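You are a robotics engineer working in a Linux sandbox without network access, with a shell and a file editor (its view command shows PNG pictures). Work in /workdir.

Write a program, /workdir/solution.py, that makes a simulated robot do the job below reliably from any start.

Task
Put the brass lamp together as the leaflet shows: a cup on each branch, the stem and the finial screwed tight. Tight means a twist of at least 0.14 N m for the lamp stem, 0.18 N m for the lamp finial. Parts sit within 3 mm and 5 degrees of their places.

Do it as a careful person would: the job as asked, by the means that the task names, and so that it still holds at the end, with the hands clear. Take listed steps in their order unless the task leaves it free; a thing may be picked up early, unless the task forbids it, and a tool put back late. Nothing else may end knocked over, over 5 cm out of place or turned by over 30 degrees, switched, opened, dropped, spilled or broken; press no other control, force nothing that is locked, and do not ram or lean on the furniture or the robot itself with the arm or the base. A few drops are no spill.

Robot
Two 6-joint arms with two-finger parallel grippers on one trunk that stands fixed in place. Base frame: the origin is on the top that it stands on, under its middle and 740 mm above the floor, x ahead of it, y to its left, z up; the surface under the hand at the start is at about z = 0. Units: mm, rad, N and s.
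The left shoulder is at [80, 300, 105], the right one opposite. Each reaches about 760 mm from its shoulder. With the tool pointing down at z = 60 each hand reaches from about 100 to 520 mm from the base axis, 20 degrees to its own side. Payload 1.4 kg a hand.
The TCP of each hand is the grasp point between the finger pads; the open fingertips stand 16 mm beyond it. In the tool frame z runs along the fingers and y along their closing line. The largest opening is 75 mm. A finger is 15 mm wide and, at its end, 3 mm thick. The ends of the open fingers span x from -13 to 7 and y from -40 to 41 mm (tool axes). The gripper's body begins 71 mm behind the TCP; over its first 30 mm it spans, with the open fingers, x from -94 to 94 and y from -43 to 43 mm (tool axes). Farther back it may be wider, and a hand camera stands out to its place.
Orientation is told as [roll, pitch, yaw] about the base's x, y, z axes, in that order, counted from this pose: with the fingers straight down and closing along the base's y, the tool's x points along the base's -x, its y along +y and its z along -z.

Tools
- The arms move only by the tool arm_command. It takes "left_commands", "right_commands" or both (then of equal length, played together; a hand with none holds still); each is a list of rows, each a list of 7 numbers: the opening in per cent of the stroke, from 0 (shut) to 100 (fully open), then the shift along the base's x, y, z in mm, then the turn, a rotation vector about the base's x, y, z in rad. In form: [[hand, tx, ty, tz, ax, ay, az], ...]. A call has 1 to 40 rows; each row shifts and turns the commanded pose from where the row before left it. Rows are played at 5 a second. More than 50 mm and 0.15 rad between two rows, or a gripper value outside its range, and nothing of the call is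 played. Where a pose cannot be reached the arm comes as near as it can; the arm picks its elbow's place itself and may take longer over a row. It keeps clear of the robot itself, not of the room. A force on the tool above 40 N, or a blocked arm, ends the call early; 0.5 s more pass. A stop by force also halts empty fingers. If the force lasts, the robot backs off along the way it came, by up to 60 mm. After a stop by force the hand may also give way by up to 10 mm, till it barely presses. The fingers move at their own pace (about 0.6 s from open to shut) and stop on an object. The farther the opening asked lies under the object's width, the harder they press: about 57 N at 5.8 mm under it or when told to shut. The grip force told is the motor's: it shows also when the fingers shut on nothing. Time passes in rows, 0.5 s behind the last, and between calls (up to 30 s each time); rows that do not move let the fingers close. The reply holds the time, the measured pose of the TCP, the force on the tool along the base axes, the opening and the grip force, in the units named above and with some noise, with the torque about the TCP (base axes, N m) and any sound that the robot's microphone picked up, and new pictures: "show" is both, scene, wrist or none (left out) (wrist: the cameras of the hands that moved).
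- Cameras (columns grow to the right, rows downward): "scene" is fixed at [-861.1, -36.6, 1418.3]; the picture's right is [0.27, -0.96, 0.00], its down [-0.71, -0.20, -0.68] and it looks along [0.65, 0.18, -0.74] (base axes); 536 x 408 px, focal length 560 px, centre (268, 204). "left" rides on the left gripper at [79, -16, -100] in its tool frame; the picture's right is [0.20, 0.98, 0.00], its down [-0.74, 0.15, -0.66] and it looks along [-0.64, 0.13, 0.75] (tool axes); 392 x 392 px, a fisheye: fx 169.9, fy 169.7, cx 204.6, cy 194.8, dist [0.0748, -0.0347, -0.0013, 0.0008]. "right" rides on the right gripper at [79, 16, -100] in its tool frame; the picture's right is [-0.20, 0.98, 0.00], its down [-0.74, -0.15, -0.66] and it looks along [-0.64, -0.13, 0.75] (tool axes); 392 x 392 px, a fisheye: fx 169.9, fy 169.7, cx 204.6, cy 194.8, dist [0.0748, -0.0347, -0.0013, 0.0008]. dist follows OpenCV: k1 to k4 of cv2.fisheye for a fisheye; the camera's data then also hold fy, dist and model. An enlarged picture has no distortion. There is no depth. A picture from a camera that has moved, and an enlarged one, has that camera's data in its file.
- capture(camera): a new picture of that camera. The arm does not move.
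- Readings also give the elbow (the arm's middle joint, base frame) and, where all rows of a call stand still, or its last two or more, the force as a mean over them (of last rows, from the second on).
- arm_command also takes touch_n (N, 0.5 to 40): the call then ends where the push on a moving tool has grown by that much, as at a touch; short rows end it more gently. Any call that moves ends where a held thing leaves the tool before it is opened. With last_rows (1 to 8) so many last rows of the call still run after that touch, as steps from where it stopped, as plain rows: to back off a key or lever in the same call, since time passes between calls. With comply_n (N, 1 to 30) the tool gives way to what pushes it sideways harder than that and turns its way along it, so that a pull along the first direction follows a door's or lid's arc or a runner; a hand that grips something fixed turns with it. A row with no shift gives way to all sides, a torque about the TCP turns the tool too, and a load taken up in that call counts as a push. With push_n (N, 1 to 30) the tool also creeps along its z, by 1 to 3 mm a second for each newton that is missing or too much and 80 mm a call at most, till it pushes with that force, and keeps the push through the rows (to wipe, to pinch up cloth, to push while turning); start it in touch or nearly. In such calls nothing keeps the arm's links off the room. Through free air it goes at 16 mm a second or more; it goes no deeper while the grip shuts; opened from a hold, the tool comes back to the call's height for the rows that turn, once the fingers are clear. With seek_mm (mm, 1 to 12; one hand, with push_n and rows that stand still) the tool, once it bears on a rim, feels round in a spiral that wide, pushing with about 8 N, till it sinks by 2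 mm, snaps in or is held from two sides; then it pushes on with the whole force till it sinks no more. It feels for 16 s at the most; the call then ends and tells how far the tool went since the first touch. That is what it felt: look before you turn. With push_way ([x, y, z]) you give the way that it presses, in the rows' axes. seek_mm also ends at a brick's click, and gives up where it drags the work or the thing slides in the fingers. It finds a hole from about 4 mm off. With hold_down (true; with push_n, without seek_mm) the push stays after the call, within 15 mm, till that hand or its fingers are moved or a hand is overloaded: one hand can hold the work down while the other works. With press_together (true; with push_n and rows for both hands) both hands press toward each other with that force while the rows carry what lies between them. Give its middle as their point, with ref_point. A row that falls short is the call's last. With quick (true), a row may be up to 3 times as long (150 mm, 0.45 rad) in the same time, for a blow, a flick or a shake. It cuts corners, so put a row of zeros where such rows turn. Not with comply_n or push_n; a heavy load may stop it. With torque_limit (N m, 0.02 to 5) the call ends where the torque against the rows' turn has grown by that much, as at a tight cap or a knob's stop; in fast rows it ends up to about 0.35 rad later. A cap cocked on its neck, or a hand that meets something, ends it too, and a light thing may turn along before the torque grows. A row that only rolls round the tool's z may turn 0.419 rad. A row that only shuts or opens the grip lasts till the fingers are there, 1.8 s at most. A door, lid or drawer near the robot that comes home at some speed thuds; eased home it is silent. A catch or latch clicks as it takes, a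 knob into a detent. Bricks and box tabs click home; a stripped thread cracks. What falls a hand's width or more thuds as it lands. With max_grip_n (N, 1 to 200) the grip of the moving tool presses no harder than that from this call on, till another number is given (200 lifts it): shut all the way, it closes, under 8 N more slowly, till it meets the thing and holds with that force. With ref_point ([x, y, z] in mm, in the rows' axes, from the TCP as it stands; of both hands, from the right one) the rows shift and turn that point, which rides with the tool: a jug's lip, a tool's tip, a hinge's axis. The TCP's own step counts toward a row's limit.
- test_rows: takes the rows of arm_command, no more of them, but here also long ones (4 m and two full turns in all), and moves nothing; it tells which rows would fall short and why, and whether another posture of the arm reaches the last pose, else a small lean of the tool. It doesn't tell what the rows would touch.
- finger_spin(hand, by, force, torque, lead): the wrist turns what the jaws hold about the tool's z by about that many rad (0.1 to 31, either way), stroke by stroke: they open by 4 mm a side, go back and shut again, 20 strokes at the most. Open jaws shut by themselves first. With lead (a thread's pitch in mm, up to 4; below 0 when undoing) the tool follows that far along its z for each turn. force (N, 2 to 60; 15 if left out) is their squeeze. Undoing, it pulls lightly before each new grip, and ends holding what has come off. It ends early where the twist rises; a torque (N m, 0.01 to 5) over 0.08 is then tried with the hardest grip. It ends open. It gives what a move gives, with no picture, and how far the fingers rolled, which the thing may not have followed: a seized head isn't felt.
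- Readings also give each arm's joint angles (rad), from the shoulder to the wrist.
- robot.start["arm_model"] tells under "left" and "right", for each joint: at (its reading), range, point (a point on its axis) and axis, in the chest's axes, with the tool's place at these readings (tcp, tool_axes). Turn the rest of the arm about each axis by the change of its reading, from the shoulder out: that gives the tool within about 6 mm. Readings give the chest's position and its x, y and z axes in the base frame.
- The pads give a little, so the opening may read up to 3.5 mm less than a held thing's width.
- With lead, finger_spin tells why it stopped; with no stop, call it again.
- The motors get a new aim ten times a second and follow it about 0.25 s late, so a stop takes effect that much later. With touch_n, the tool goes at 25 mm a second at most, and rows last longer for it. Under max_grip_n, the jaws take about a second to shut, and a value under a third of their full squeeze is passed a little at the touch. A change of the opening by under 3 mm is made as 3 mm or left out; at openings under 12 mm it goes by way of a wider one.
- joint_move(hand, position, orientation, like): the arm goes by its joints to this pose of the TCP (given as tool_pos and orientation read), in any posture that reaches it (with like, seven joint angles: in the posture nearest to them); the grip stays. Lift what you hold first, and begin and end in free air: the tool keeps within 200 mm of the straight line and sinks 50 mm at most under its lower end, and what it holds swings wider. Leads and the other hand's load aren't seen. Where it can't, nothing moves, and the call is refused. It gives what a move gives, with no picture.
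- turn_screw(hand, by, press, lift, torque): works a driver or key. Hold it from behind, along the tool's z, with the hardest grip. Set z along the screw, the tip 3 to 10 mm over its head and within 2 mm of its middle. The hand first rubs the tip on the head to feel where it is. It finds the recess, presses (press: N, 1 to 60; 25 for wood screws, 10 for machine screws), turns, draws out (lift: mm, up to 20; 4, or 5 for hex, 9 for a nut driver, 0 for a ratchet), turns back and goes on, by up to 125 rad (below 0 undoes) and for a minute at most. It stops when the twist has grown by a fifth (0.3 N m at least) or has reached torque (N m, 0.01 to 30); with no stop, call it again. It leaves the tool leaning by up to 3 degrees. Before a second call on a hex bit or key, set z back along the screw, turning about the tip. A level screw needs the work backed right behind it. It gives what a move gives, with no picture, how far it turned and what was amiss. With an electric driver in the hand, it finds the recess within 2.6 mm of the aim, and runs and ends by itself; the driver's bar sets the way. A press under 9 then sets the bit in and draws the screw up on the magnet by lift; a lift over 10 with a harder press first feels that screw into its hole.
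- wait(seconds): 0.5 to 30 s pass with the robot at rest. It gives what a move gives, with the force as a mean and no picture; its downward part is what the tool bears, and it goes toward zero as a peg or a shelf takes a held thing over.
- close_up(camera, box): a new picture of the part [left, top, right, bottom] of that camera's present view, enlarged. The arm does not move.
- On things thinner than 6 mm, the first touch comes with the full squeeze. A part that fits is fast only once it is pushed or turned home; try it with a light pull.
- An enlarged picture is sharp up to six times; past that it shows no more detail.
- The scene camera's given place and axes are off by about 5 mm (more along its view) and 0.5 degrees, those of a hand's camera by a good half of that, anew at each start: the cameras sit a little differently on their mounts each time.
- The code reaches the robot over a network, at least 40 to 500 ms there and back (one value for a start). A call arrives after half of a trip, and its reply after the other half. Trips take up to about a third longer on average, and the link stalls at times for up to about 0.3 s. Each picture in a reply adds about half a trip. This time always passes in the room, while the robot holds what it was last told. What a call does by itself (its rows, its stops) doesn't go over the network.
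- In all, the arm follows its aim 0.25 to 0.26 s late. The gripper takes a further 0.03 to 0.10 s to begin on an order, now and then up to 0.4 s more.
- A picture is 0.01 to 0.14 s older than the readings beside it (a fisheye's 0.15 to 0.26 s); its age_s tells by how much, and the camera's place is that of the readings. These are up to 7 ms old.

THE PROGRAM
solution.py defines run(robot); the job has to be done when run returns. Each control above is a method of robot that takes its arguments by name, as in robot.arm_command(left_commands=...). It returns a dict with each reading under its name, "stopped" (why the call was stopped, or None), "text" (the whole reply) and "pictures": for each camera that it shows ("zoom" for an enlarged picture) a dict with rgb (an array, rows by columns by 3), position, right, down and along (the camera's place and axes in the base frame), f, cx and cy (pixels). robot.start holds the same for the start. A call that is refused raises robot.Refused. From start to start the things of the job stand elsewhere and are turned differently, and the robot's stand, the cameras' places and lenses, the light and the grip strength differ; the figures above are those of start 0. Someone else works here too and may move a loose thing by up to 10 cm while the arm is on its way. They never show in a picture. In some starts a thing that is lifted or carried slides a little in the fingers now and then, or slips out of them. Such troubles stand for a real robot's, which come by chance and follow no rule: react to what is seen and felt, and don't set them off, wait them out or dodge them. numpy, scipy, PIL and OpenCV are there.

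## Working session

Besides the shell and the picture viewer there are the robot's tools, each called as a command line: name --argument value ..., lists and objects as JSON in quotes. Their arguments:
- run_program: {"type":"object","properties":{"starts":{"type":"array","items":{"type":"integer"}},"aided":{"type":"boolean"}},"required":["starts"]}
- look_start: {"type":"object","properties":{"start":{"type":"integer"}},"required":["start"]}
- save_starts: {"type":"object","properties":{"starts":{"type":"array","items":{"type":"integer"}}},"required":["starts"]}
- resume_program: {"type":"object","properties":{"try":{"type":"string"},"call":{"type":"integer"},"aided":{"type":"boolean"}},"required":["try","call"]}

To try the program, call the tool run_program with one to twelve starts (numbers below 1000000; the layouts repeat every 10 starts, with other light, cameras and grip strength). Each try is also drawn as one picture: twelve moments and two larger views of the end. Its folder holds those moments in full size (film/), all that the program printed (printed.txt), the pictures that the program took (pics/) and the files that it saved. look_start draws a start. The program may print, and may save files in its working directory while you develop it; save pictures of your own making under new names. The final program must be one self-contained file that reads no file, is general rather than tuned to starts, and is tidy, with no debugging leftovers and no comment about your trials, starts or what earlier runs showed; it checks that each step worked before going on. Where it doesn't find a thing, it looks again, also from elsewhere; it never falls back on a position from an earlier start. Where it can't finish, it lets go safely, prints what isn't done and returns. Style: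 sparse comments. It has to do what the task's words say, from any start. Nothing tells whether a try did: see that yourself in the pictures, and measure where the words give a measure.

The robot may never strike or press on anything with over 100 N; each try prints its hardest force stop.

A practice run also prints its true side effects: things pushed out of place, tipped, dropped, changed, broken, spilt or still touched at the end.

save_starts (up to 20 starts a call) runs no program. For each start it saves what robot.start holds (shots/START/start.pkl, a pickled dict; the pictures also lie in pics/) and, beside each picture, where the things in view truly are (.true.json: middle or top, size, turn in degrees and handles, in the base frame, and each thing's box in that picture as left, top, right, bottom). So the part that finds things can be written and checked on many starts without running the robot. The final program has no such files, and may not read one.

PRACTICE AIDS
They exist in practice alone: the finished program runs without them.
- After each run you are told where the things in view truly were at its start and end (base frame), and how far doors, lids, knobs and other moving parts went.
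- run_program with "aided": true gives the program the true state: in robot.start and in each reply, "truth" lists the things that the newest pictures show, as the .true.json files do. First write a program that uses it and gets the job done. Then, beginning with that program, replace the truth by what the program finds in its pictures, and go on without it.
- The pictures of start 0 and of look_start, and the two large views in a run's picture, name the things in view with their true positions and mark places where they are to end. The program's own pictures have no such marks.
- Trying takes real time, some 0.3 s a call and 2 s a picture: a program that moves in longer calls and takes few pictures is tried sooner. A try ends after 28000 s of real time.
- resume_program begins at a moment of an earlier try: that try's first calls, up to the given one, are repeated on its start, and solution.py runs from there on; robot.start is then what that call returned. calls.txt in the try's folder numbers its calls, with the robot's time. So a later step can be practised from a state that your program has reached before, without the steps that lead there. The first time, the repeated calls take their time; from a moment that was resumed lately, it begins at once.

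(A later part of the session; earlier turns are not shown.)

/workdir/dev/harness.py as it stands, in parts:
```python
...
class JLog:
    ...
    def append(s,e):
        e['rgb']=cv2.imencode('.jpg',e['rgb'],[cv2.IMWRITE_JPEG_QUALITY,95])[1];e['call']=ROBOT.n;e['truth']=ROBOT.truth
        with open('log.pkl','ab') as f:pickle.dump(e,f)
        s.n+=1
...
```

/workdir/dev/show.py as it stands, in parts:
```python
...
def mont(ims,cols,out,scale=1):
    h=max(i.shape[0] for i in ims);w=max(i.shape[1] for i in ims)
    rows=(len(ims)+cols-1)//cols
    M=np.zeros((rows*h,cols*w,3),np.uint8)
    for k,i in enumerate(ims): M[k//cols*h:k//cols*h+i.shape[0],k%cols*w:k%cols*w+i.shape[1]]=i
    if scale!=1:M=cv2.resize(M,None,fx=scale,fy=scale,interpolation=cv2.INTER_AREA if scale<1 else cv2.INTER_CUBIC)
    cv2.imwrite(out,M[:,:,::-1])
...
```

```bash
cd /workdir/src; cat l_find.py
```

```text
# ---------------------------------------------------------------- finding things

COUNTS = dict(foot=1, branch=5, cup=5, stem=1, dish=1, spacer=1, bowl=1, finial=1, rack=1, can=1)
YAWS = dict(foot=np.arange(0, 72, 12), branch=np.arange(0, 360, 7.5), stem=np.arange(0, 360, 7.5), rack=np.arange(0, 360, 5))


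def colours(view):
    """Masks of the brass (with all else that is yellow), the wood, the table and the can's lemon yellow."""
    level = np.log(cv2.GaussianBlur(view.rgb.astype(np.float32), (0, 0), 1) + 10)
    red, yellow = level[..., 0] - level[..., 1], level[..., 1] - level[..., 2]
    glint = (level[..., 0] > 5.5) & (yellow > .15)
    brass = ((yellow > .5) | glint) & (red > -.03)
    dull = ~brass & (red > .22) & (yellow > -.15)
    hue = cv2.GaussianBlur(yellow - .4 * red, (0, 0), 1.5)
    wood = dull & (hue > np.percentile(np.r_[hue[dull], -.1], 30) + .09)
    cast = np.clip(np.median(np.r_[red[dull & ~wood], np.full(200, .45)]) - .45, -.1, .1)
    return brass, wood, dull & ~wood, (yellow > .7) & (red - .8 * cast < .235 * yellow) & (level[..., 0] < 5.45)


def morph(mask, how, size):
    return cv2.morphologyEx(mask.astype(np.uint8), how, cv2.getStructuringElement(cv2.MORPH_ELLIPSE, (size, size))) > 0


def on_level(view, camera, pixels, z):
    """Where the rays of these pixels meet the height z."""
    rays = view.rays(pixels) @ camera[:3, :3].T
    return camera[:3, 3] + rays * (z - camera[2, 3]) / np.minimum(rays[..., 2:], -.02)


def covered(world, view, camera, things):
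    """The pixels that the robot, the leaflet or these things take up."""
    mask, back = np.zeros((view.h, view.w), np.uint8), inv(camera)
    solids = [apply(t.T, (CAN_BERTH if t.kind == 'can' else t.shape).faces) for t in things]
    solids += [apply(world.leaflet.T, LEAFLET.faces)] if world.leaflet else []
    for face in apply(back, np.concatenate(solids + [np.zeros((0, 3, 3))])):
        if face[:, 2].min() > 10:
            cv2.fillConvexPoly(mask, np.clip(view.project(face), -9999, 9999).round().astype(np.int32), 1)
    balls = moved(back, np.vstack([arm.balls(arm.q, arm.width) for arm in world.arms.values()] + [MAST]))
    balls = balls[(balls[:, 2] > balls[:, 3] + 25)]
    robot = np.zeros_like(mask)
    for u, r in zip(np.clip(view.project(balls[:, :3]), -9999, 9999), view.f * balls[:, 3] / balls[:, 2]):
        cv2.circle(robot, tuple(u.round().astype(int)), int(r), 1, -1)
    return mask > 0, robot > 0


def find_table(world):
    """Finds the table's outline by its colour; returns points all over its top."""
    count, labels, stats, _ = cv2.connectedComponentsWithStats(morph(colours(world.view)[2], cv2.MORPH_OPEN, 5).astype(np.uint8))
    pixels = np.argwhere(np.isin(labels, [k for k in range(1, count) if stats[k, 4] > 250]))[:, ::-1]
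    ground = on_level(world.view, world.camera.T, pixels, 0)[:, :2]
    ground = np.vstack([np.unique(np.round(ground[norm(ground) < 1500] / 8), axis=0) * 8, 50 * SPINS[:, :2, 0]])
    world.edges = ConvexHull(ground).equations
    return ground


def find_leaflet(world, table):
    """Finds the leaflet, which leans near the table's back edge, by its bright outline and its print; then the wall."""
    view, camera = world.view, world.camera.T
    darkest = view.rgb.min(2).astype(np.float32)
    paper = cv2.morphologyEx(darkest, cv2.MORPH_CLOSE, np.ones((5, 5), np.uint8))
    robot = covered(world, view, camera, [])[1]
    ink = (darkest < .8 * paper) & (paper > .7 * np.percentile(paper, 97)) & ~robot
    maps = np.dstack([np.log(cv2.GaussianBlur(paper, (0, 0), .7) + 10), np.minimum(cv2.GaussianBlur(ink * np.float32(12), (0, 0), 5), 1)])
    maps[robot] = np.nan
    up, steps = unit(LEAN), np.linspace(.07, .93, 7)
    rim = [(420 * (s - .5) * EY + end * LEAN, out) for s in steps for end, out in ((0, -up), (1, up))]
    rim += [(210 * side * EY + s * LEAN, side * EY) for s in steps for side in (-1, 1)]
    rim, out = np.array(rim).transpose(1, 0, 2)
    most = np.where(out[:, 2] < 0, 1., .4)
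    best = np.array([500., 0, 0])
    for spans, step, turn, band in (((18, 26, 18), 20, 5, 20), ((5, 5, 4), 8, 2, 10), ((4, 4, 4), 2.5, .6, 5)):
        grid = best + np.stack(np.meshgrid(*[np.arange(-n, n + 1) for n in spans]), -1).reshape(-1, 3) * [step, step, turn * DEG]
        scores = np.zeros(len(grid))
        for a in np.unique(grid[:, 2]):
            which, way = grid[:, 2] == a, rz(a)[:2, 0]
            points = np.array([rim - band * out, rim + band * out, .6 * rim + .2 * LEAN]) @ rz(a).T + grid[which, None, None] * [1, 1, 0]
            u = view.project(apply(inv(camera), points)).reshape(which.sum(), -1, 2).astype(np.float32)
            seen = cv2.remap(maps, u, None, cv2.INTER_NEAREST, borderValue=(np.nan, np.nan)).reshape(-1, 3, len(rim), 2)
            outline = np.nan_to_num(np.clip(seen[:, 0, :, 0] - seen[:, 1, :, 0], -most, most), nan=.04).mean(1)
            behind = (table @ way).max() - grid[which, :2] @ way
            scores[which] = outline + .5 * np.nan_to_num(seen[:, 2, :, 1] - .6, nan=.1).mean(1) - np.maximum(behind - 330, 0) / 300
        best = grid[np.argmax(scores)]
    trace('leaflet', best / [1, 1, DEG], scores.max())
    if scores.max() < .2:
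        return
    T = pose(rz(best[2]), best * [1, 1, 0])
    world.leaflet = Frame(world.belief, None, T, spread((30, 30, .1), (.1, .1, 3)))
    world.belief.measure(world.camera, world.leaflet, inv(camera) @ T, np.linalg.inv(spread((3, 3, 50), (5, 5, 1))))
    turns = best[2] + np.arange(-10, 10, .5) * DEG
    along = [table @ np.c_[rz(a)[:2, :2], -rz(a)[:2, :2]] for a in turns]
    k = np.argmax([(d > d.max(0) - 20).sum() for d in along])
    wall = pose(rz(turns[k])) @ shift(max(along[k][:, 0].max(), best[:2] @ rz(turns[k])[:2, 0] + LEAN[0] + 20))
    world.wall = Frame(world.belief, world.leaflet, inv(T) @ wall, spread(0, 0))


def find_can(world, arm, view):
    """Looks for the tall can in a hand's wide picture, since an arm may hide it from the scene camera."""
    camera, (_, _, table, lemon) = arm.camera.T, colours(view)
    blind = (covered(world, view, camera, [])[1] | (cv2.blur(view.rgb.max(2), (5, 5)) < 12)) & ~lemon
    spots = camera[:3, 3] * [1, 1, 0] + np.stack(np.meshgrid(*[np.arange(-450, 450, 6.)] * 2, [0.]), -1).reshape(-1, 3)
    side = unit(np.cross(spots - camera[:3, 3], EZ))[:, None]
    heights = np.linspace(12, 180, 9)[:, None] * EZ
    arc = [np.cos(a) * np.cross(side, EZ) + np.sin(a) * side for a in (-.8, -.4, 0, .4, .8)]

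    def share(mask, offsets):
        u = view.project(apply(inv(camera), spots[:, None] + np.concatenate(offsets, 1))).astype(np.float32)
        seen = cv2.remap(np.where(blind, np.nan, mask).astype(np.float32), u, None, cv2.INTER_NEAREST, borderValue=np.nan)
        return np.nansum(seen, 1) / ((~np.isnan(seen)).sum(1) + .1 * seen.shape[1])

    body = share(lemon, [heights + d * side for d in (-22, -8, 8, 22)]) - share(lemon, [heights + d * side for d in (-38, 38)])
    base = share(table, [38 * way for way in arc]) - share(table, [20 * way for way in arc])
    scores = body + 2.5 * np.clip(body, 0, .3) * base
    trace('can', arm.side, spots[scores.argmax(), :2].round(), scores.max().round(2))
    if scores.max() > .55:
        can = Thing(world.belief, 'can', shift(*spots[scores.argmax()]), spread((15, 15, 0), 0))
        can.trust = scores.max() / 2
        world.things.append(can)


def guesses(view, camera, blob, ground, kinds):
    """Poses of parts whose outline covers a blob and spares the bare ground, the best first."""
    centre = np.argwhere(blob).mean(0)[::-1]
    back, found = inv(camera), []
    scale = min(apply(back, on_level(view, camera, centre, 15))[2] / view.f / (3. if 'rack' in kinds else 1.6), 1)
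    blob, ground = (cv2.resize(m.astype(np.float32), None, fx=scale, fy=scale, interpolation=cv2.INTER_AREA) for m in (blob, ground))
    rows, columns = np.nonzero(blob > .3)
    low, high = np.array([columns.min(), rows.min()]), np.array([columns.max(), rows.max()]) + 1
    pad = 170
    inside, around = np.pad(1.15 * blob - .85 * ground - .15, pad, constant_values=-.15), np.pad(-blob, pad)
    for kind in kinds:
        for way, rest in enumerate(RESTS[kind]):
            height = apply(rest, SHAPES[kind].middle)[2]
            spot = on_level(view, camera, centre, height) * [1, 1, 0]
            for yaw in YAWS.get(kind, np.arange(0, 360, 15)) if kind in ('foot', 'branch', 'rack') or abs(rest[2, 2]) < .9 else [0]:
                T = pose(rz(yaw * DEG), spot) @ rest
                u = (view.project(apply(back @ T, SURFACE[kind])) + .5) * scale - .5
                corner = u.min(0).round().astype(int) - 3
                u = (u - corner).round().astype(int)
                if u.max() > 2 * pad - 10:
                    continue
                shape = np.zeros(u.max(0)[::-1] + 4, np.uint8)
                shape[u[:, 1], u[:, 0]] = 1
                shape = cv2.morphologyEx(shape, cv2.MORPH_CLOSE, np.ones((2, 2), np.uint8)).astype(np.float32)
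                area, size = shape.sum(), np.array(shape.shape[::-1])
                if not .3 < blob.sum() / area < 12:
                    break
                ring = cv2.dilate(shape, np.ones((5, 5), np.uint8)) - shape
                a = np.maximum(np.minimum(low, high - size) - 5 + pad, 0)
                b = np.maximum(high, low + size) + 5 + pad
                score = sum(cv2.matchTemplate(image[a[1]:b[1], a[0]:b[0]], kernel / kernel.sum(), cv2.TM_CCORR)
                            for image, kernel in ((inside, shape), (around, ring)))
                _, top, _, at = cv2.minMaxLoc(score)
                place = on_level(view, camera, centre + (a - pad + at - corner) / scale, height) * [1, 1, 0]
                found.append((top + .25 * min(area / blob.sum(), 1), kind, way, yaw, shift(*place - spot) @ T))
    chosen = []
    for guess in sorted(found, key=lambda g: -g[0]):
        alike = [c for c in chosen if c[1] == guess[1]]
        if len(alike) < 6 and (guess[1] == 'foot' or not any(c[2] == guess[2] and abs(wrap((c[3] - guess[3]) * DEG)) < .25 for c in alike)):
            chosen.append(guess)
    return [c for c in chosen[:11] if c[0] > max(chosen[0][0] - .3, .25)]


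def on_rack(world, thing):
    racks = [t for t in world.things if t.kind == 'rack' and thing.kind in JOINTS]
    return any((np.abs(apply(inv(t.T) @ thing.T, SURFACE[thing.kind])[:, :2]) < [108, 58]).all(1).any() for t in racks)


def identify(world, arm, view, blob, ground, kinds):
    """Adds the thing that explains a blob best, if any does."""
    camera = (arm or world).camera
    back, fits = inv(camera.T), []
    others = [(t.shape, back @ t.T) for t in world.things]
    others.append((Balls(np.vstack([a.balls(a.q, a.width) for a in world.arms.values()] + [MAST])), back))

    def tried(score, kind, way, T, propped=False):
        sight = np.r_[inv(back @ T)[:3, 3], 0, 0, 0]
        cov = about(SHAPES[kind], T, spread(4, 8) if propped else spread((3, 3, .5), (1, 1, 5))) + np.outer(sight, sight) * .01 ** 2
        found = fit(view, SHAPES[kind], back @ T, cov, others, 1, False)
        flat = pose(rz(rotvec((camera.T @ found.T)[:3, :3] @ T[:3, :3].T)[2])) @ T
        middle = apply(flat, SHAPES[kind].middle)
        flat = shift(*on_level(view, camera.T, view.project(apply(found.T, SHAPES[kind].middle)), middle[2]) - middle) @ flat
        shown = found.count / max(len(visible_edges(view, SHAPES[kind], found.T)[0]), SHAPES[kind].radius)
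        merit = found.quality + .3 * score - .1 * propped - .08 * (way > 0 and kind not in ('stem', 'finial')) - max(.6 - shown, 0)
        fits.append((merit, found, score, kind, way, flat, propped))
        return flat

    for score, kind, way, _, T in guesses(view, camera.T, blob, ground, kinds):
        tried(score, kind, way, T)
    for _, found, score, kind, way, T, _ in sorted(fits, key=lambda f: -f[0])[:3]:
        if found.quality < .6 and kind in JOINTS:
            tried(score, kind, way, tried(score, kind, way, T, True))
    most = max([f[1].quality * f[1].count for f in fits] + [1])
    fits = sorted([(f[0] + .15 * (f[1].quality * f[1].count / most - 1), *f[1:]) for f in fits], key=lambda f: -f[0])
    trace('identify', world, arm, view, fits)
    if not fits or fits[0][0] < .62:
        return
    merit, found, _, kind, _, flat, propped = fits[0]
    thing = Thing(world.belief, kind, camera.T @ found.T if propped else flat, spread(.15, .25))
    thing.propped = propped or on_rack(world, thing)
    thing.loosen(about(thing.shape, thing.T, spread((25, 25, 10 * thing.propped), (6 * thing.propped, 6 * thing.propped, 8))))
    world.belief.measure(camera, thing, found.T, np.linalg.inv(spread(1 + .008 * norm(found.T[:3, 3]), 4)))
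    world.things.append(thing)
    thing.trust = merit
    world.study(arm, view, thing)
    for other in [t for t in world.things if not t.propped and not t.parent and on_rack(world, t)]:
        other.propped = True
        other.loosen(other.freedom(4, 6))


def unexplained(world, arm, view):
    """Blobs of wood or brass on the table that no known thing accounts for: (mask, bare ground, kinds)."""
    camera = (arm or world).camera.T
    brass, wood, table, lemon = colours(view)
    known, robot = covered(world, view, camera, [t for t in world.things if t.kind != 'rack'])
    grain = norm(on_level(view, camera, np.array([view.w, view.h]) / 2, 0) - camera[:3, 3]) / view.f
    size = int(np.clip(4 / grain, 1, 9)) * 2 + 1
    known = morph(known, cv2.MORPH_DILATE, size)
    brass = morph(brass, cv2.MORPH_CLOSE, size) & ~known
    jobs = [(brass, (wood | table) & ~brass, [k for k in COUNTS if k != 'rack'], 110)]
    if not any(t.kind == 'rack' for t in world.things):
        plank = morph(morph(wood & ~morph(brass | known, cv2.MORPH_DILATE, size), cv2.MORPH_OPEN, size), cv2.MORPH_CLOSE, 4 * size + 1)
        jobs.insert(0, (plank, table & ~plank, ['rack'], 4000))
    blobs = []
    for mask, ground, kinds, least in jobs:
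        count, labels, stats, centres = cv2.connectedComponentsWithStats(mask.astype(np.uint8))
        for k in 1 + np.argsort(-stats[1:, 4]):
            place, blob = on_level(view, camera, centres[k], 15), labels == k
            if stats[k, 4] * (norm(place - camera[:3, 3]) / view.f) ** 2 > least and norm(place) < 1150:
                if ground[morph(blob, cv2.MORPH_DILATE, 2 * size + 1) & ~blob].mean() > .2:
                    blobs.append((blob, ground, ['can'] if lemon[blob].mean() > .6 else kinds))
    return blobs


def scan(world, arm, view):
    """Identifies what a picture shows that is not known yet, each blob in a close-up of its own."""
    camera, done = (arm or world).camera, []
    for _ in range(25):
        places = [(on_level(view, camera.T, np.argwhere(b)[::7, ::-1], 10), kinds) for b, _, kinds in unexplained(world, arm, view)]
        places = [(p, kinds) for p, kinds in places if all(norm(p.mean(0) - d) > 10 for d in done)]
        if not places:
            break
        points, kinds = places[0]
        done.append(points.mean(0))
        close = world.enlarge(arm, np.vstack([points + 18 * step for step in (EX, -EX, EY, -EY)]))
        u = close.project(apply(inv(camera.T), points)).astype(int)
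        u = u[close.inside(u)]
        blobs = [b for b in unexplained(world, arm, close) if b[2] == kinds and b[0][u[:, 1], u[:, 0]].sum() > .15 * len(u)]
        if blobs:
            identify(world, arm, close, *blobs[0])
    for kind, count in COUNTS.items():
        for thing in sorted((t for t in world.things if t.kind == kind), key=lambda t: -t.trust - 9 * bool(t.parent))[count:]:
            world.things.remove(thing)


def scan_scene(world, kinds=COUNTS):
    for x in np.linspace(0, .62, 3):
        for y in np.linspace(0, .62, 3):
            box = np.array([x, y, x + .38, y + .38]) * np.tile([world.view.w, world.view.h], 2)
            if missing(world, kinds):
                scan(world, None, View(world.robot.close_up(camera='scene', box=box.tolist())['pictures']['zoom']))


def scan_round(world, arm, place):
    ring = place * [1, 1, 0] + 150 * SPINS[::3, :3, 0]
    scan(world, arm, world.enlarge(arm, ring, 0))


def missing(world, kinds):
    return [kind for kind in kinds if sum(t.kind == kind for t in world.things) < COUNTS[kind]]


def search(world, kinds):
    """Looks for missing things: where one was last seen, with the scene camera, then all over with the hands."""
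    ready = [arm for arm in world.arms.values() if arm.calibrated and not arm.held]
    near = world.focus if world.last_seen is None else world.last_seen
    for arm in ready:
        if norm(arm.T[:3, 3] - near) < 200:
            scan_round(world, arm, near)
    scan_scene(world, kinds)
    grid = np.stack(np.meshgrid(np.arange(-100, 850, 170.), np.arange(-700, 800, 170.), [10.]), -1).reshape(-1, 3)
    grid = grid[world.margin(grid) > -120]
    places = [near * [1, 1, 0]] * 2 + sorted(grid, key=lambda p: norm(p - near))
    for n, place in enumerate(places):
        if not missing(world, kinds):
            return True
        arm = min(world.arms.values(), key=lambda a: norm(a.base.T[:3, 3] - place) - 330 * a.calibrated)
        if 130 < norm(arm.base.T[:2, 3] - place[:2]) < 800 and not arm.held:
            make_room(world, arm, place)
            q = viewpoints(world, arm, place, (260, 440), 25 if arm.calibrated else 45, 100 if norm(place - world.focus) < 400 else 205)
            steep = arm.frames(q)[:, 6, 2, :3] @ arm.mount[:3, 2]
            if go_to_any(world, arm, q[np.argsort(2 * steep + .3 * norm(q - arm.q) * (n != 1))]):
                scan_round(world, arm, place)
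                if n % 6 == 1:
                    scan_scene(world, kinds)
    return not missing(world, kinds)


def inspect(world, thing, least=.42):
    """Tells whether the scene camera or, from up to two sides, a hand's camera sees a thing."""
    if world.look(None, thing, least=least + .1)[0]:
        return True
    for arm in [a for a in world.arms.values() if a.calibrated and not a.held and norm(a.base.T[:3, 3] - thing.middle) < 650][:1]:
        make_room(world, arm, thing.middle)
        for far in (0, 1):
            q = viewpoints(world, arm, thing.middle, (170, 300), 25, 80)
            if go_to_any(world, arm, q[np.argsort(np.abs(norm(q - arm.q) - far))]) and world.look(arm, thing, least=least)[0]:
                return True
    return False


def follow_foot(world):
    """Finds the foot anew with the scene camera, in case it has been pushed; its parts ride along."""
    foot, before = world.foot, world.belief.P.copy()
    for mm, degrees in ((1, 1), (8, 6), (45, 12)):
        foot.loosen(foot.freedom(mm, degrees))
        if world.look(None, foot, least=.5)[0]:
            return world.look(None, foot)[0]
    world.belief.P = before
    return False


def review(world):
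    """Checks that there is brass wherever a part should be; drops those that are gone and looks for them."""
    view = world.view = View(world.robot.capture(camera='scene')['pictures']['scene'])
    brass = morph(colours(view)[0], cv2.MORPH_DILATE, 3)
    robot, gone = morph(covered(world, view, world.camera.T, [])[1], cv2.MORPH_DILATE, 7), []
    for thing in [t for t in world.things if t.kind not in ('rack', 'can') and t not in world.held]:
        u = view.project(apply(inv(world.camera.T) @ thing.T, SURFACE[thing.kind])).round().astype(int)
        x, y = u[view.inside(u)].T
        shown = brass[y, x][~robot[y, x]]
        if len(shown) > .6 * len(u) and shown.mean() < (.7 if thing.kind == 'foot' else .4):
            trace('doubt', thing.kind, thing.middle.round(), shown.mean())
            bears = any(seat.part for seat in thing.seats.values())
            if thing.seat or thing is world.foot:
                follow_foot(world)
            thing.loosen(thing.freedom(*((.3, .5) if thing.seat else (3, 4))))
            if not (inspect(world, thing) if thing.seat else world.look(None, thing)[0]) and not bears:
                world.forget(thing)
                gone.append(thing.kind)
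    scan_scene(world, gone)


def found_on(world, seat):
    """Tells whether a part that was lost has come to rest on this seat."""
    thing = Thing(world.belief, seat.kind, seat.T, spread(0, 0))
    thing.reset(seat.host, seat.local @ shift(z=seat.bite), spread((.5, .5, 1.5), 1))
    world.things.append(thing)
    if inspect(world, thing, .52) and seat.holds(thing, seat.bite):
        thing.seat, seat.part = seat, thing
    else:
        world.things.remove(thing)
    return bool(seat.part)


def survey(world):
    """Lifts the hands out of the scene camera's view and finds the things."""
    for arm in world.arms.values():
        find_can(world, arm, arm.view)
        arm.play(arm.course([np.r_[arm.q[0], FOLDED[0]]]), rest=1)
        find_can(world, arm, View(world.robot.capture(camera=arm.side)['pictures'][arm.side]))
    for again in range(3):
        world.view = View(world.robot.capture(camera='scene')['pictures']['scene'])
        if not world.leaflet:
            find_leaflet(world, find_table(world))
        if not again:
            park(world, world.arms['left'])
        scan_scene(world)
        if world.leaflet and world.foot:
            break
        park(world, world.arms['left' if again else 'right'], .6)
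```

```bash
cd /workdir/runs/037_start115; cat printed.txt; wc -l calls.txt; awk '{print}' calls.txt | head -5; ls pics | wc -l; ls film; cat ../../dev/tr.sh; cat ../../dev/harness.py
```

```text
Trouble: the finial is out of reach
Trouble: the stem has moved
Trouble: out of reach
Trouble: stopped in row 6 (left hand): the held thing left the tool; the commanded pose is now the measured one
The lamp is assembled.
1197 calls.txt
1 2.7 s arm_command
2 3.2 s capture
3 6.4 s arm_command
4 6.8 s capture
5 7.5 s capture
976
00_0s.png
01_91s.png
02_296s.png
03_427s.png
04_686s.png
05_888s.png
06_1033s.png
07_1266s.png
08_1475s.png
09_1591s.png
10_2008s.png
11_2015s.png
#!/bin/bash
# tr.sh run from to [all]
awk -v a=$2 -v b=$3 '{n=substr($1,2)+0; if(substr($1,1,1)=="#"){k=(n>=a&&n<=b)} if(k)print}' /workdir/runs/$1/trace.txt | grep -v truth: | if [ -z "$4" ]; then grep -v " sees .*[^D] \["; else cat; fi | cut -c1-200
import os
os.environ['OMP_NUM_THREADS']='1';os.environ['OPENBLAS_NUM_THREADS']='1'
exec(open('/workdir/dev/lib.py').read())
import traceback,builtins,sys
cv2.setNumThreads(1)
NAMES.update(rack='branch holder',can='furniture polish can');KINDS={v:k for k,v in NAMES.items()}
class JLog:
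    n=0
    def __len__(s):return s.n
    def append(s,e):
        e['rgb']=cv2.imencode('.jpg',e['rgb'],[cv2.IMWRITE_JPEG_QUALITY,95])[1];e['call']=ROBOT.n;e['truth']=ROBOT.truth
        with open('log.pkl','ab') as f:pickle.dump(e,f)
        s.n+=1
LOG=JLog();VERB[0]=1
def print(*a,**k):
    with open('trace.txt','a') as f:builtins.print('#%d'%ROBOT.n,*a,file=f)
    if a and str(a[0])=='Trouble:':SHORT.append('#%d %s'%(ROBOT.n,a[1]))
    if a and str(a[0]).startswith(('Not done','The lamp')):SHORT.append(a[0])
SHORT=[]
class Proxy:
    def __init__(s):s.r=None;s.n=0;s.truth=None;s.t=0
    def __reduce__(s):return 'ROBOT'
    def __getattr__(s,k):
        v=getattr(s.r,k)
        if k in('start','Refused'):return v
        def f(**kw):
            r=v(**kw);s.n+=1;s.t=r.get('time',s.t)
            if r.get('truth') is not None:s.truth=r['truth']
            if r.get('stopped'):print('   stopped:',r['stopped'])
            t=r.get('text','')
            for l in t.split('\n'):
                if 'sound' in l or 'hear' in l:print('   ',l)
            return r
        return f
ROBOT=Proxy()
def compare(w,truth,big=0):
    out=[];left=list(w.things)
    for t in truth:
        if t['name'] not in KINDS:continue
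        k=KINDS[t['name']];c=np.array(t['centre'])
        near=sorted((x for x in left if x.kind==k),key=lambda x:norm(x.middle-c))
        if not near or norm(near[0].middle-c)>45:out.append('MISS %s%s'%(k,c.round()));continue
        left.remove(near[0]);d=near[0].middle-c
        if norm(d)>=big:out.append('%s %s t%.2f%s'%(k,d.round(),near[0].trust,'p'*near[0].propped))
    return out+['EXTRA %s%s t%.2f'%(x.kind,x.middle.round(),x.trust) for x in left]
def guarded(body):
    def run(robot):
        r=wrap_robot(robot);t0=time.time()
        try:body(r)
        except Exception:
            print(traceback.format_exc());SHORT.append(traceback.format_exc()[-500:])
        builtins.print('calls %d time %.0f real %.0f cpu %.0f'%(ROBOT.n,ROBOT.t,time.time()-t0,time.process_time()),*SHORT[-12:],sep='; ')
    return run
_next,_clear,_run=next_step,clear_round_foot,run
WORLD=[None]
def snap(w):
    WORLD[0]=w
    pickle.dump(w,open('ck%d.pkl'%ROBOT.n,'wb'));print('--- checkpoint',ROBOT.n,'t=%.0f'%ROBOT.t,'cpu=%.0f'%time.process_time())
    if ROBOT.truth:
        first=not getattr(w,'shown',0);w.shown=1
        out=[x for x in compare(w,ROBOT.truth,0 if first else 5) if first or not x.startswith(('EXTRA','MISS can'))]
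        if out:print('truth:',*out,sep='; ')
def next_step(w):snap(w);return _next(w)
def clear_round_foot(w):snap(w);return _clear(w)
def full(robot):_run(robot)
def resumed(folder,n,clear=False):
    def body(robot):
        ROBOT.n=n;w=pickle.load(open('/workdir/runs/%s/ck%d.pkl'%(folder,n),'rb'))
        if clear:keep_at(w,clear_round_foot,20)
        assemble(w)
        SHORT.append(str(lacking(w)))
    return guarded(body)
_trace=trace
PROBE=[0,27,.42]
def trace(what,*a):
    if what=='twist' and ROBOT.truth:
        r=ROBOT.r.capture(camera='scene');ROBOT.n+=1
        return _trace(what,*a,*['%s %s'%(t['name'][-4:],t.get('yaw')) for t in r.get('truth',[]) if KINDS.get(t['name']) in('foot','stem','finial')])
    if what!='tight':return _trace(what,*a)
    if not PROBE[0]:return
    v=a[0];w,arm,thing,turned,seat,start=[v[k] for k in('world','arm','thing','turned','seat','start')]
    def turns():
        r=ROBOT.capture(camera='scene');return ' '.join('%s %s'%(t['name'][-4:],t.get('yaw')) for t in r.get('truth',[]) if KINDS.get(t['name']) in('foot','stem','finial','bowl','spacer','dish'))
    for rep in range(PROBE[0]):
        settle(arm,turned(0),.6,2);arm.shut(v['width']);print('probe',thing.kind,turns())
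        for k in range(0,PROBE[1],4):
            st=arm.glide(turned(k*DEG),trust=0,rest=4)
            print('probe',k,round(-heading((inv(seat.T)@arm.T@inv(start))[:3,0])/DEG,1),arm.torque,arm.force,st,turns())
            if abs(arm.torque[2])>PROBE[2]:break
        arm.glide(arm.T,trust=0,rest=2);arm.open(v['opening']);print('probe open',turns())
        arm.glide(*[turned(a) for a in np.linspace(k*DEG,0,8)],mm=12,rad=.14,rest=1)
```

```bash
cd /workdir; cat dev/sol_full.py; cat dev/lib.py; cat dev/sl.py; cat dev/dry.py; cat dev/sim.py
```

```text
import sys;sys.path.insert(0,'/workdir/dev')
import harness as H
from harness import *
run=guarded(H.full)
import glob as _g
for _f in sorted(_g.glob('/workdir/src/[a-z]_*.py')):
    exec(compile(open(_f).read(),_f,'exec'))
np.set_printoptions(precision=2,suppress=True,linewidth=200)
def draw(view,items,s=2,others=(),crop=False):
    im=cv2.resize(view.rgb,None,fx=s,fy=s,interpolation=cv2.INTER_CUBIC);U=[]
    for shape,T,*col in items:
        p,m,c,_=visible_edges(view,shape,T,others)
        if not len(p):continue
        u=(view.project(apply(T,p))+.5)*s-.5;U.append(u)
        for (x,y),k in zip(u,c): cv2.circle(im,(int(x*16),int(y*16)),14,col[0] if col else (0,255,255) if k else (0,90,255),-1,cv2.LINE_AA,4)
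    if crop and U:
        U=np.vstack(U);a=np.maximum(U.min(0).astype(int)-15,0);b=U.max(0).astype(int)+15;im=im[a[1]:b[1],a[0]:b[0]].copy()
    return im
NAMES={'foot':'lamp foot','branch':'lamp branch','cup':'oil cup','dish':'drip dish','spacer':'ball spacer','bowl':'oil bowl','stem':'lamp stem','finial':'lamp finial'}
def true_poses(n,t):
    y=t['yaw']*DEG;tl=t['tilt']*DEG;c=np.array(t['centre']);sh=SHAPES[n]
    if n in('stem','finial'): Rs=[rz(y+k*np.pi/2)@ry(tl) for k in range(4)]
    elif n=='branch' and t['tilt']>60: Rs=[rz(y+a)@rx(s*np.pi/2) for s in(1,-1) for a in (0,np.pi)]
    elif n=='branch': Rs=[rz(y)@ry(tl)]
    elif n=='foot': Rs=[rz(y+k*12*DEG) for k in range(6)]
    else: Rs=[rz(y)]
    return [pose(R,c-R@sh.middle) for R in Rs]
import time,pickle
LOG=[];VERB=[1]
def trace(what,*a):
    if what=='study':
        w,arm,view,thing,prior,f=a
        d=untwist(inv(prior)@f.T)
        if VERB[0] or not f.good or f.surprise>4:print(' [%d] %s sees %s q%.2f n%d s%.1f'%(len(LOG),arm.side if arm else 'scene',thing.kind,f.quality,f.count,f.surprise),'' if f.good else 'BAD',d[:3].round(1),(d[3:]/DEG).round(1))
        cam=(arm or w).camera
        LOG.append(dict(rgb=view.rgb,f=view.f,centre=view.centre,dist=view.dist,kind=thing.kind,prior=prior,T=f.T,q=f.quality,cam=cam.T,told=view.T,info=f.info,side=arm.side if arm else 'scene',
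            others=[(next(k for k,s in SHAPES.items() if s is o) if isinstance(o,Shape) else o.balls,S) for o,S in w.blockers(cam,thing)]))
    elif what=='identify':
        w,arm,view,fits=a
        if VERB[0] or not fits or fits[0][0]<.75:print(' [%d] identify'%len(LOG),*(apply((arm or w).camera.T@fits[0][1].T,SHAPES[fits[0][3]].middle).round() if fits else []),*['%s%d%s %.2f(q%.2f s%.2f)'%(f[3],f[4],'p'*f[6],f[0],f[1].quality,f[2]) for f in fits[:3]])
        f=fits[0] if fits else None
        LOG.append(dict(rgb=view.rgb,f=view.f,centre=view.centre,dist=view.dist,kind=f and f[3],T=f and f[1].T,q=f[0] if f else 0,cam=(arm or w).camera.T,told=view.T,side=arm.side if arm else 'scene',others=[]))
    else: print(what,*a)
def logview(e):
    v=View.__new__(View);v.rgb=e['rgb'] if e['rgb'].ndim==3 else cv2.imdecode(e['rgb'],1);v.h,v.w=v.rgb.shape[:2];v.f,v.centre,v.dist,v.T=e['f'],e['centre'],e['dist'],e['told'];v._tensor=None;v._maps={}
    return v,[(SHAPES[o] if isinstance(o,str) else Balls(o),S) for o,S in e['others']]
def savelog():pickle.dump(LOG,open('log.pkl','wb'))
def truth_pose(kind,t):
    T=true_poses(kind,t)
    if kind=='finial':return T[3]
    return T[0]
def aided_world(robot,truth=None):
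    w=World(robot);K={v:k for k,v in NAMES.items()}
    for t in truth or robot.start['truth']:
        if t['name'] in K:
            k=K[t['name']];w.things.append(Thing(w.belief,k,truth_pose(k,t),spread((3,3,.3),(.3,.3,3 if k in('foot','branch') else .1)) if k not in('stem','finial') else spread(2,2)))
    find_leaflet(w);find_table(w)
    return w

class Proxy:
    def __init__(s):s.r=None;s.n=0
    def __reduce__(s):return 'ROBOT'
    def __getattr__(s,k):
        v=getattr(s.r,k)
        if k in('start','Refused'):return v
        def f(**kw):
            r=v(**kw);s.n+=1;return r
        return f
ROBOT=Proxy()
def wrap_robot(r,n=0):ROBOT.r=r;ROBOT.n=n;return ROBOT
def checkpoint(o):
    pickle.dump(o,open('ck%d.pkl'%ROBOT.n,'wb'));print('checkpoint',ROBOT.n)
def restore(r,run,n):
    wrap_robot(r,n);return pickle.load(open('/workdir/runs/%s/ck%d.pkl'%(run,n),'rb'))
VERB[0]=0
def loadlog(d):
    L=[]
    with open(d+'/log.pkl','rb') as f:
        while 1:
            try:e=pickle.load(f)
            except EOFError:break
            if isinstance(e,list):return e
            L.append(e)
    return L
from lib import *
import sys
from show import mont
L=loadlog(sys.argv[1]);ims=[]
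idx=[]
for a in sys.argv[2].split(','):
    if ':' in a:b,c=a.split(':');idx+=range(len(L))[int(b or 0):int(c or len(L))]
    else:idx.append(int(a))
s=float(sys.argv[4]) if len(sys.argv)>4 else 1
for i in idx:
    e=L[i];v,o=logview(e)
    im=draw(v,[(SHAPES[e['kind']],e['T'])] if e['kind'] and len(sys.argv)<6 else [],s=s,others=o);cv2.putText(im,'%d %s %.2f'%(i,e['kind'],e['q']),(3,14),0,.5,(0,255,255),1);ims.append(im)
mont(ims,int(sys.argv[3]),'/workdir/view/a.png')
exec(open("lib.py").read());exec(open("sim.py").read().split("if __name__")[0].replace("from lib import *",""))
import sys
def search(w,k):pass
def review(w):pass
def prepare(w,a):a.calibrated=True
def carry(w,t,leg,seat=None):
    T=leg.second.tools[leg.g,leg.j]@inv(leg.first.grasps.G[leg.g]);leg.arm.calibrated=True
    out.append('%s%s%s%s:%.0f'%('' if leg.arm.side=='left' else 'R',t.kind[:3],'' if seat else '(%d,%d>%d,%d,%d,z%d)'%(*t.middle[:2],*T[:2,3],angle(T[:3,2],EZ)/DEG,apply(T,t.shape.hull)[:,2].min()),'' if abs(leg.first.grasps.width[leg.g]-PINCHES[t.kind][0][2])<.1 else '[%d]'%leg.first.grasps.width[leg.g],leg.score))
    t.moves+=1
    if seat:t.reset(seat.host,seat.local,spread(1,1));t.seat=seat;seat.part=t
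    else:
        if all(abs(T[2,2]-r[2,2])>.02 for r in RESTS[t.kind]):T=pose(rz(heading(T[:3,2])),T[:3,3]*[1,1,0])@RESTS[t.kind][2 if t.kind=='cup' else 0]
        t.reset(None,T,spread(1,1))
class Raked(Trouble):pass
def travel(w,a,q):
    t=w.rk;out.append('RAKE');t.reset(None,shift(*(-25*unit((t.middle-a.base.T[:3,3])*[1,1,0])))@t.T,spread(1,1));raise Raked('')
_rake=rake
def rake(w,t):w.rk=t;_rake(w,t)
def make_room(*a):pass
def screw(w,a,t,tool,width,arc):out.append('%s arc%d w%d'%(a.side[0],arc/DEG,width))
def trace(*a):
    if a[0]=='rake':out.append('catch%.0f tilt%.0f'%(a[2],angle(a[1][:3,2],-EZ)/DEG))
def recover(w):pass
Fake.Refused=KeyError
def dry_world(n):
    w=fake_world(n);w.edges=np.array([[1,0,-900],[-1,0,-100],[0,1,-750],[0,-1,-500.]]);w.edges=np.vstack([w.edges,np.r_[-w.planes[0][:2],-w.planes[0][3]+200]])
    w.arms['left'].calibrated=True
    for a in w.arms.values():a.errors[12:15]=[BX,0,0];a.errors[3]=BX/240
    return w
BX=0
if __name__=='__main__':
  for n in sys.argv[1:]:
    if n[0]=='b':BX=float(n[1:]);continue
    w=dry_world(int(n[0]));out=[];t0=time.time()
    if 'u' in n:
        for k in('cup','dish'):
            t=loose(w,k)[0];t.reset(None,shift(*t.middle*[1,1,0])@RESTS[k][1],spread(1,1))
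    keep_at(w,clear_round_foot,20);out.append('|%.0fs'%(time.time()-t0));keep_at(w,next_step,50)
    print(n,lacking(w),'%.0fs'%(time.time()-t0),*out,flush=True)
from lib import *
import json
class Fake:
    def __init__(s,n):s.start=pickle.load(open(f'/workdir/shots/{n}/start.pkl','rb'))
LEAF={1:(463,60,-44),4:(582,33,-40.5),6:(535,81,-1),8:(478.5,88,-47),9:(496,31,-46.6)}
def fake_world(n):
    w=World(Fake(n));K={v:k for k,v in NAMES.items()}
    for t in json.load(open(f'/workdir/dev/layout{n}.json')):
        if t['name'] in K:
            k=K[t['name']];w.things.append(Thing(w.belief,k,truth_pose(k,t),spread(1,1)))
    find_leaflet(w,find_table(w))
    if n in LEAF:x,y,a=LEAF[n];w.leaflet.local=pose(rz(a*DEG),(x,y,0))
    return w
if __name__=='__main__':
    for k,v in RESTS.items():print(k,[(round(angle(T[:3,2],EZ)/DEG,1),T[:3,3].round(1)) for T in v],k in GRASPS and len(GRASPS[k].G))
    for n in range(10):
        w=fake_world(n);out=[];t0=time.time()
        for t in w.things:
            if t.kind=='foot':continue
            sc=[]
            for a in w.arms.values():
                S=Stop(Space(w,a,[t,w.other(a)]),GRASPS[t.kind],t.T,25,True);m=S.grasps.merit;top=-99
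                for g in np.argsort(-m-S.hope.max(1)):
                    if m[g]+S.hope[g].max()+7<top:break
                    v,s=S.best(g)
                    if s is not None:top=max(top,v+m[g])
                sc.append(top)
            if max(sc)<8 or sc[0]<0:out.append('%s(%d,%d|%d yaw%d) %.0f/%.0f'%(t.kind,*t.middle[:2],norm(t.middle[:2]-[60,300]),wrap(heading(t.T[:3,0 if t.kind=='branch' else 2])-heading(t.middle[:2]-[60,300]))/DEG,*sc))
        print(n,len(w.things),'%.1fs'%(time.time()-t0),*out)
```

```bash
cd /workdir/runs/037_start115; awk '$2>880 && $2<1045' calls.txt | awk '{printf "%s:%s:%s ", $1,$2,substr($4,1,5)}'; echo; ls pics | head -5; ls pics | tail -3; ls pics | grep -c scene; ls pics | grep scene | tr '\n' ' '
```

```text
560:880.2:arm_c 561:881.2:arm_c 562:882.3:arm_c 563:883.4:arm_c 564:885.8:arm_c 565:887.7:arm_c 566:889.3:arm_c 567:891.0:arm_c 568:892.9:arm_c 569:893.2:close 570:893.8:close 571:894.4:captu 572:897.2:test_ 573:903.7:arm_c 574:904.0:close 575:905.9:arm_c 576:906.3:close 577:907.9:arm_c 578:908.3:close 579:909.5:arm_c 580:910.6:arm_c 581:913.0:arm_c 582:914.9:arm_c 583:915.2:close 584:918.4:test_ 585:925.0:arm_c 586:925.4:close 587:926.0:close 588:926.5:close 589:928.7:arm_c 590:929.8:arm_c 591:930.1:close 592:930.7:close 593:932.2:arm_c 594:932.6:close 595:933.2:close 596:934.5:arm_c 597:935.5:arm_c 598:936.6:arm_c 599:937.6:arm_c 600:940.1:arm_c 601:942.0:arm_c 602:943.8:arm_c 603:945.5:arm_c 604:947.4:arm_c 605:947.7:close 606:948.3:close 607:948.9:captu 608:950.4:test_ 609:954.3:arm_c 610:954.9:test_ 611:958.3:arm_c 612:958.6:close 613:961.2:wait 614:961.6:captu 615:962.5:test_ 616:964.1:arm_c 617:964.4:close 618:966.3:arm_c 619:966.6:close 620:968.3:arm_c 621:968.7:close 622:970.0:arm_c 623:972.0:arm_c 624:973.8:arm_c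 625:974.2:close 626:974.7:close 627:975.5:close 628:977.4:test_ 629:984.0:arm_c 630:984.4:close 631:984.9:close 632:985.8:close 633:986.5:close 634:987.1:close 635:991.6:arm_c 636:993.1:arm_c 637:993.5:close 638:994.1:close 639:994.9:close 640:995.5:close 641:998.1:arm_c 642:1000.0:arm_c 643:1000.3:close 644:1001.0:close 645:1001.6:close 646:1002.3:close 647:1002.9:close 648:1003.5:close 649:1006.5:wait 650:1011.0:arm_c 651:1011.3:captu 652:1013.0:test_ 653:1019.6:arm_c 654:1020.0:close 655:1020.5:close 656:1021.1:close 657:1024.8:arm_c 658:1026.2:arm_c 659:1026.5:close 660:1028.8:arm_c 661:1030.5:arm_c 662:1032.5:arm_c 663:1032.9:close 664:1033.4:captu 665:1034.8:test_ 666:1040.8:arm_c 667:1041.2:close 668:1043.7:arm_c 669:1044.0:close 
000_left.json
000_left.png
000_right.json
000_right.png
000_scene.json
998_zoom.png
999_scene.json
999_scene.png
102
000_scene.json 000_scene.png 006_scene.json 006_scene.png 039_scene.json 039_scene.png 077_scene.json 077_scene.png 088_scene.json 088_scene.png 099_scene.json 099_scene.png 1027_scene.json 1027_scene.png 1063_scene.json 1063_scene.png 110_scene.json 110_scene.png 122_scene.json 122_scene.png 1242_scene.json 1242_scene.png 1245_scene.json 1245_scene.png 133_scene.json 133_scene.png 143_scene.json 143_scene.png 153_scene.json 153_scene.png 165_scene.json 165_scene.png 176_scene.json 176_scene.png 186_scene.json 186_scene.png 197_scene.json 197_scene.png 208_scene.json 208_scene.png 218_scene.json 218_scene.png 229_scene.json 229_scene.png 240_scene.json 240_scene.png 252_scene.json 252_scene.png 261_scene.json 261_scene.png 270_scene.json 270_scene.png 273_scene.json 273_scene.png 274_scene.json 274_scene.png 312_scene.json 312_scene.png 349_scene.json 349_scene.png 387_scene.json 387_scene.png 425_scene.json 425_scene.png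 464_scene.json 464_scene.png 503_scene.json 503_scene.png 538_scene.json 538_scene.png 573_scene.json 573_scene.png 612_scene.json 612_scene.png 649_scene.json 649_scene.png 656_scene.json 656_scene.png 693_scene.json 693_scene.png 706_scene.json 706_scene.png 742_scene.json 742_scene.png 831_scene.json 831_scene.png 871_scene.json 871_scene.png 888_scene.json 888_scene.png 891_scene.json 891_scene.png 933_scene.json 933_scene.png 972_scene.json 972_scene.png 981_scene.json 981_scene.png 990_scene.json 990_scene.png 999_scene.json 999_scene.png 
```

```bash
cd /workdir/dev; cat show.py | head -30; cat > pm.py <<'EOF'
import sys,glob,cv2,os
from show import mont
d,a,b,cols,s=sys.argv[1],int(sys.argv[2]),int(sys.argv[3]),int(sys.argv[4]),float(sys.argv[5])
ims=[]
for f in sorted(glob.glob(d+'/pics/*.png'),key=lambda f:int(os.path.basename(f).split('_')[0])):
    n=int(os.path.basename(f).split('_')[0])
    if a<=n<=b:
        im=cv2.imread(f)[...,::-1];im=cv2.resize(im,(int(392*s),int(330*s)),interpolation=cv2.INTER_AREA);cv2.putText(im,str(n),(3,14),0,.5,(0,255,255),1);ims.append(im)
mont(ims,cols,'/workdir/view/a.png')
EOF
python pm.py ../runs/037_start115 649 706 6 .65
```

```text
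import sys,pickle,cv2,numpy as np
def mont(ims,cols,out,scale=1):
    h=max(i.shape[0] for i in ims);w=max(i.shape[1] for i in ims)
    rows=(len(ims)+cols-1)//cols
    M=np.zeros((rows*h,cols*w,3),np.uint8)
    for k,i in enumerate(ims): M[k//cols*h:k//cols*h+i.shape[0],k%cols*w:k%cols*w+i.shape[1]]=i
    if scale!=1:M=cv2.resize(M,None,fx=scale,fy=scale,interpolation=cv2.INTER_AREA if scale<1 else cv2.INTER_CUBIC)
    cv2.imwrite(out,M[:,:,::-1])
if __name__=='__main__':
    L=pickle.load(open(sys.argv[1]+'/log.pkl','rb'))
    tags=sys.argv[2].split(',')
    ims=[]
    for i,(t,r) in enumerate(L):
        for c,p in r.get('pictures',{}).items():
            if t in tags or c in tags:
                im=p['rgb'].copy();cv2.putText(im,str(i),(3,14),0,.5,(0,255,255),1);ims.append(im)
    mont(ims,int(sys.argv[3]),'/workdir/view/'+(sys.argv[4] if len(sys.argv)>4 else 'a')+'.png',float(sys.argv[5]) if len(sys.argv)>5 else 1)
```

View /workdir/view/a.png

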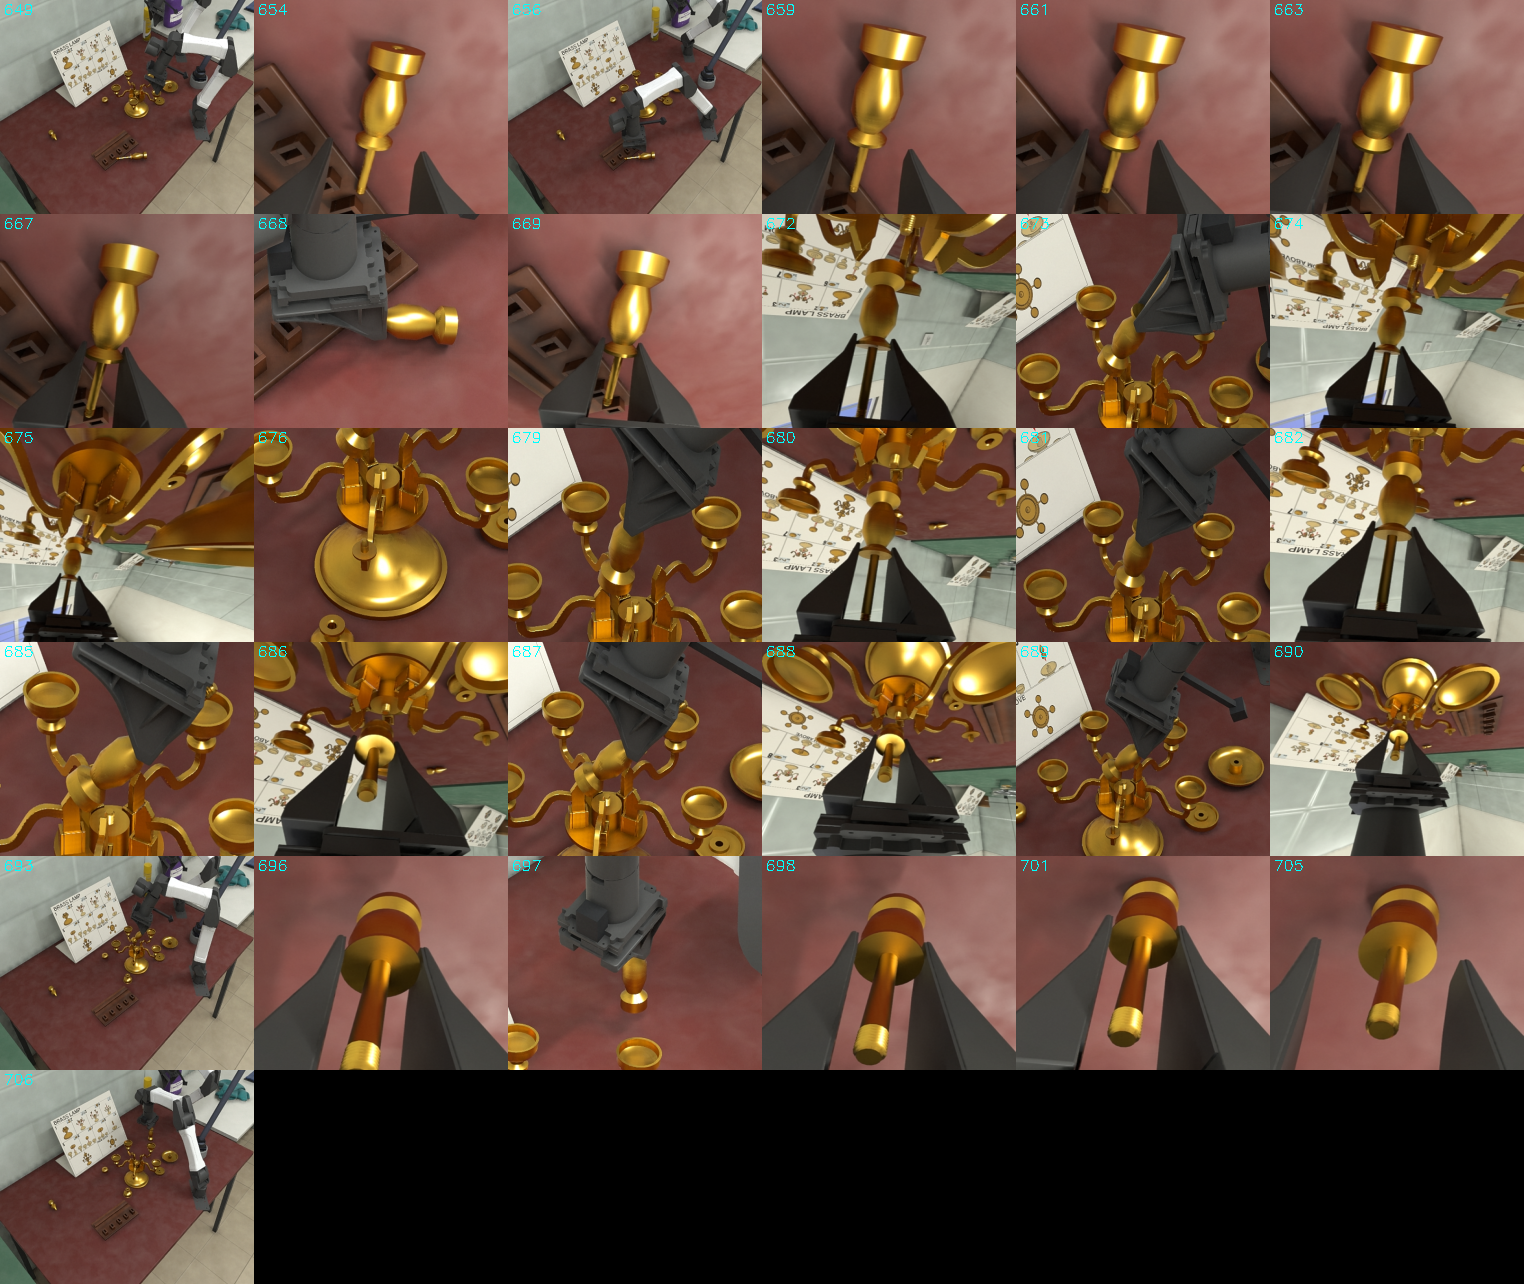

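```bash
cd /workdir/runs/037_start112; cat printed.txt; wc -l calls.txt; ls pics | grep 'scene.png' | sort -n | tr '\n' ' '; tail -130 calls.txt | awk '{printf "%s:%s ", $1,substr($4,1,4)}'
```

```text
Trouble: the branch has moved
Trouble: the branch has moved
Trouble: the branch has moved
Trouble: the branch has moved
Trouble: no place for the branch
Trouble: no place for the branch
Trouble: no place for the branch
Trouble: no place for the branch
Trouble: no place for the branch
Trouble: no place for the branch
Trouble: no place for the branch
Trouble: no place for the branch
Trouble: no place for the branch
Trouble: no place for the branch
Not done: 1 x branch not fitted, 5 x cup not fitted, 1 x stem not fitted, 1 x dish not fitted, 1 x spacer not fitted, 1 x bowl not fitted, 1 x finial not fitted.
383 calls.txt
000_scene.png 006_scene.png 038_scene.png 131_scene.png 144_scene.png 150_scene.png 163_scene.png 167_scene.png 180_scene.png 193_scene.png 194_scene.png 201_scene.png 246_scene.png 256_scene.png 300_scene.png 306_scene.png 346_scene.png 352_scene.png 396_scene.png 398_scene.png 400_scene.png 402_scene.png 404_scene.png 406_scene.png 408_scene.png 410_scene.png 412_scene.png 414_scene.png 254:clos 255:clos 256:clos 257:clos 258:arm_ 259:arm_ 260:arm_ 261:arm_ 262:arm_ 263:arm_ 264:arm_ 265:arm_ 266:arm_ 267:arm_ 268:clos 269:clos 270:capt 271:test 272:arm_ 273:clos 274:clos 275:wait 276:capt 277:test 278:arm_ 279:clos 280:arm_ 281:clos 282:arm_ 283:clos 284:arm_ 285:clos 286:arm_ 287:arm_ 288:arm_ 289:clos 290:test 291:arm_ 292:clos 293:clos 294:clos 295:arm_ 296:arm_ 297:clos 298:clos 299:arm_ 300:clos 301:clos 302:arm_ 303:arm_ 304:arm_ 305:arm_ 306:arm_ 307:arm_ 308:arm_ 309:arm_ 310:arm_ 311:arm_ 312:clos 313:clos 314:capt 315:test 316:arm_ 317:clos 318:clos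 319:wait 320:capt 321:test 322:arm_ 323:clos 324:arm_ 325:clos 326:arm_ 327:clos 328:arm_ 329:clos 330:arm_ 331:arm_ 332:arm_ 333:arm_ 334:arm_ 335:clos 336:test 337:arm_ 338:clos 339:clos 340:clos 341:arm_ 342:arm_ 343:clos 344:clos 345:clos 346:clos 347:arm_ 348:arm_ 349:clos 350:clos 351:clos 352:clos 353:arm_ 354:arm_ 355:arm_ 356:arm_ 357:arm_ 358:arm_ 359:arm_ 360:clos 361:clos 362:capt 363:wait 364:capt 365:wait 366:capt 367:wait 368:capt 369:wait 370:capt 371:wait 372:capt 373:wait 374:capt 375:wait 376:capt 377:wait 378:capt 379:wait 380:capt 381:wait 382:test 383:arm_ 
```

```bash
cd /workdir/dev; python pm.py ../runs/037_start112 131 204 7 .55
```

```text
(no output)
```

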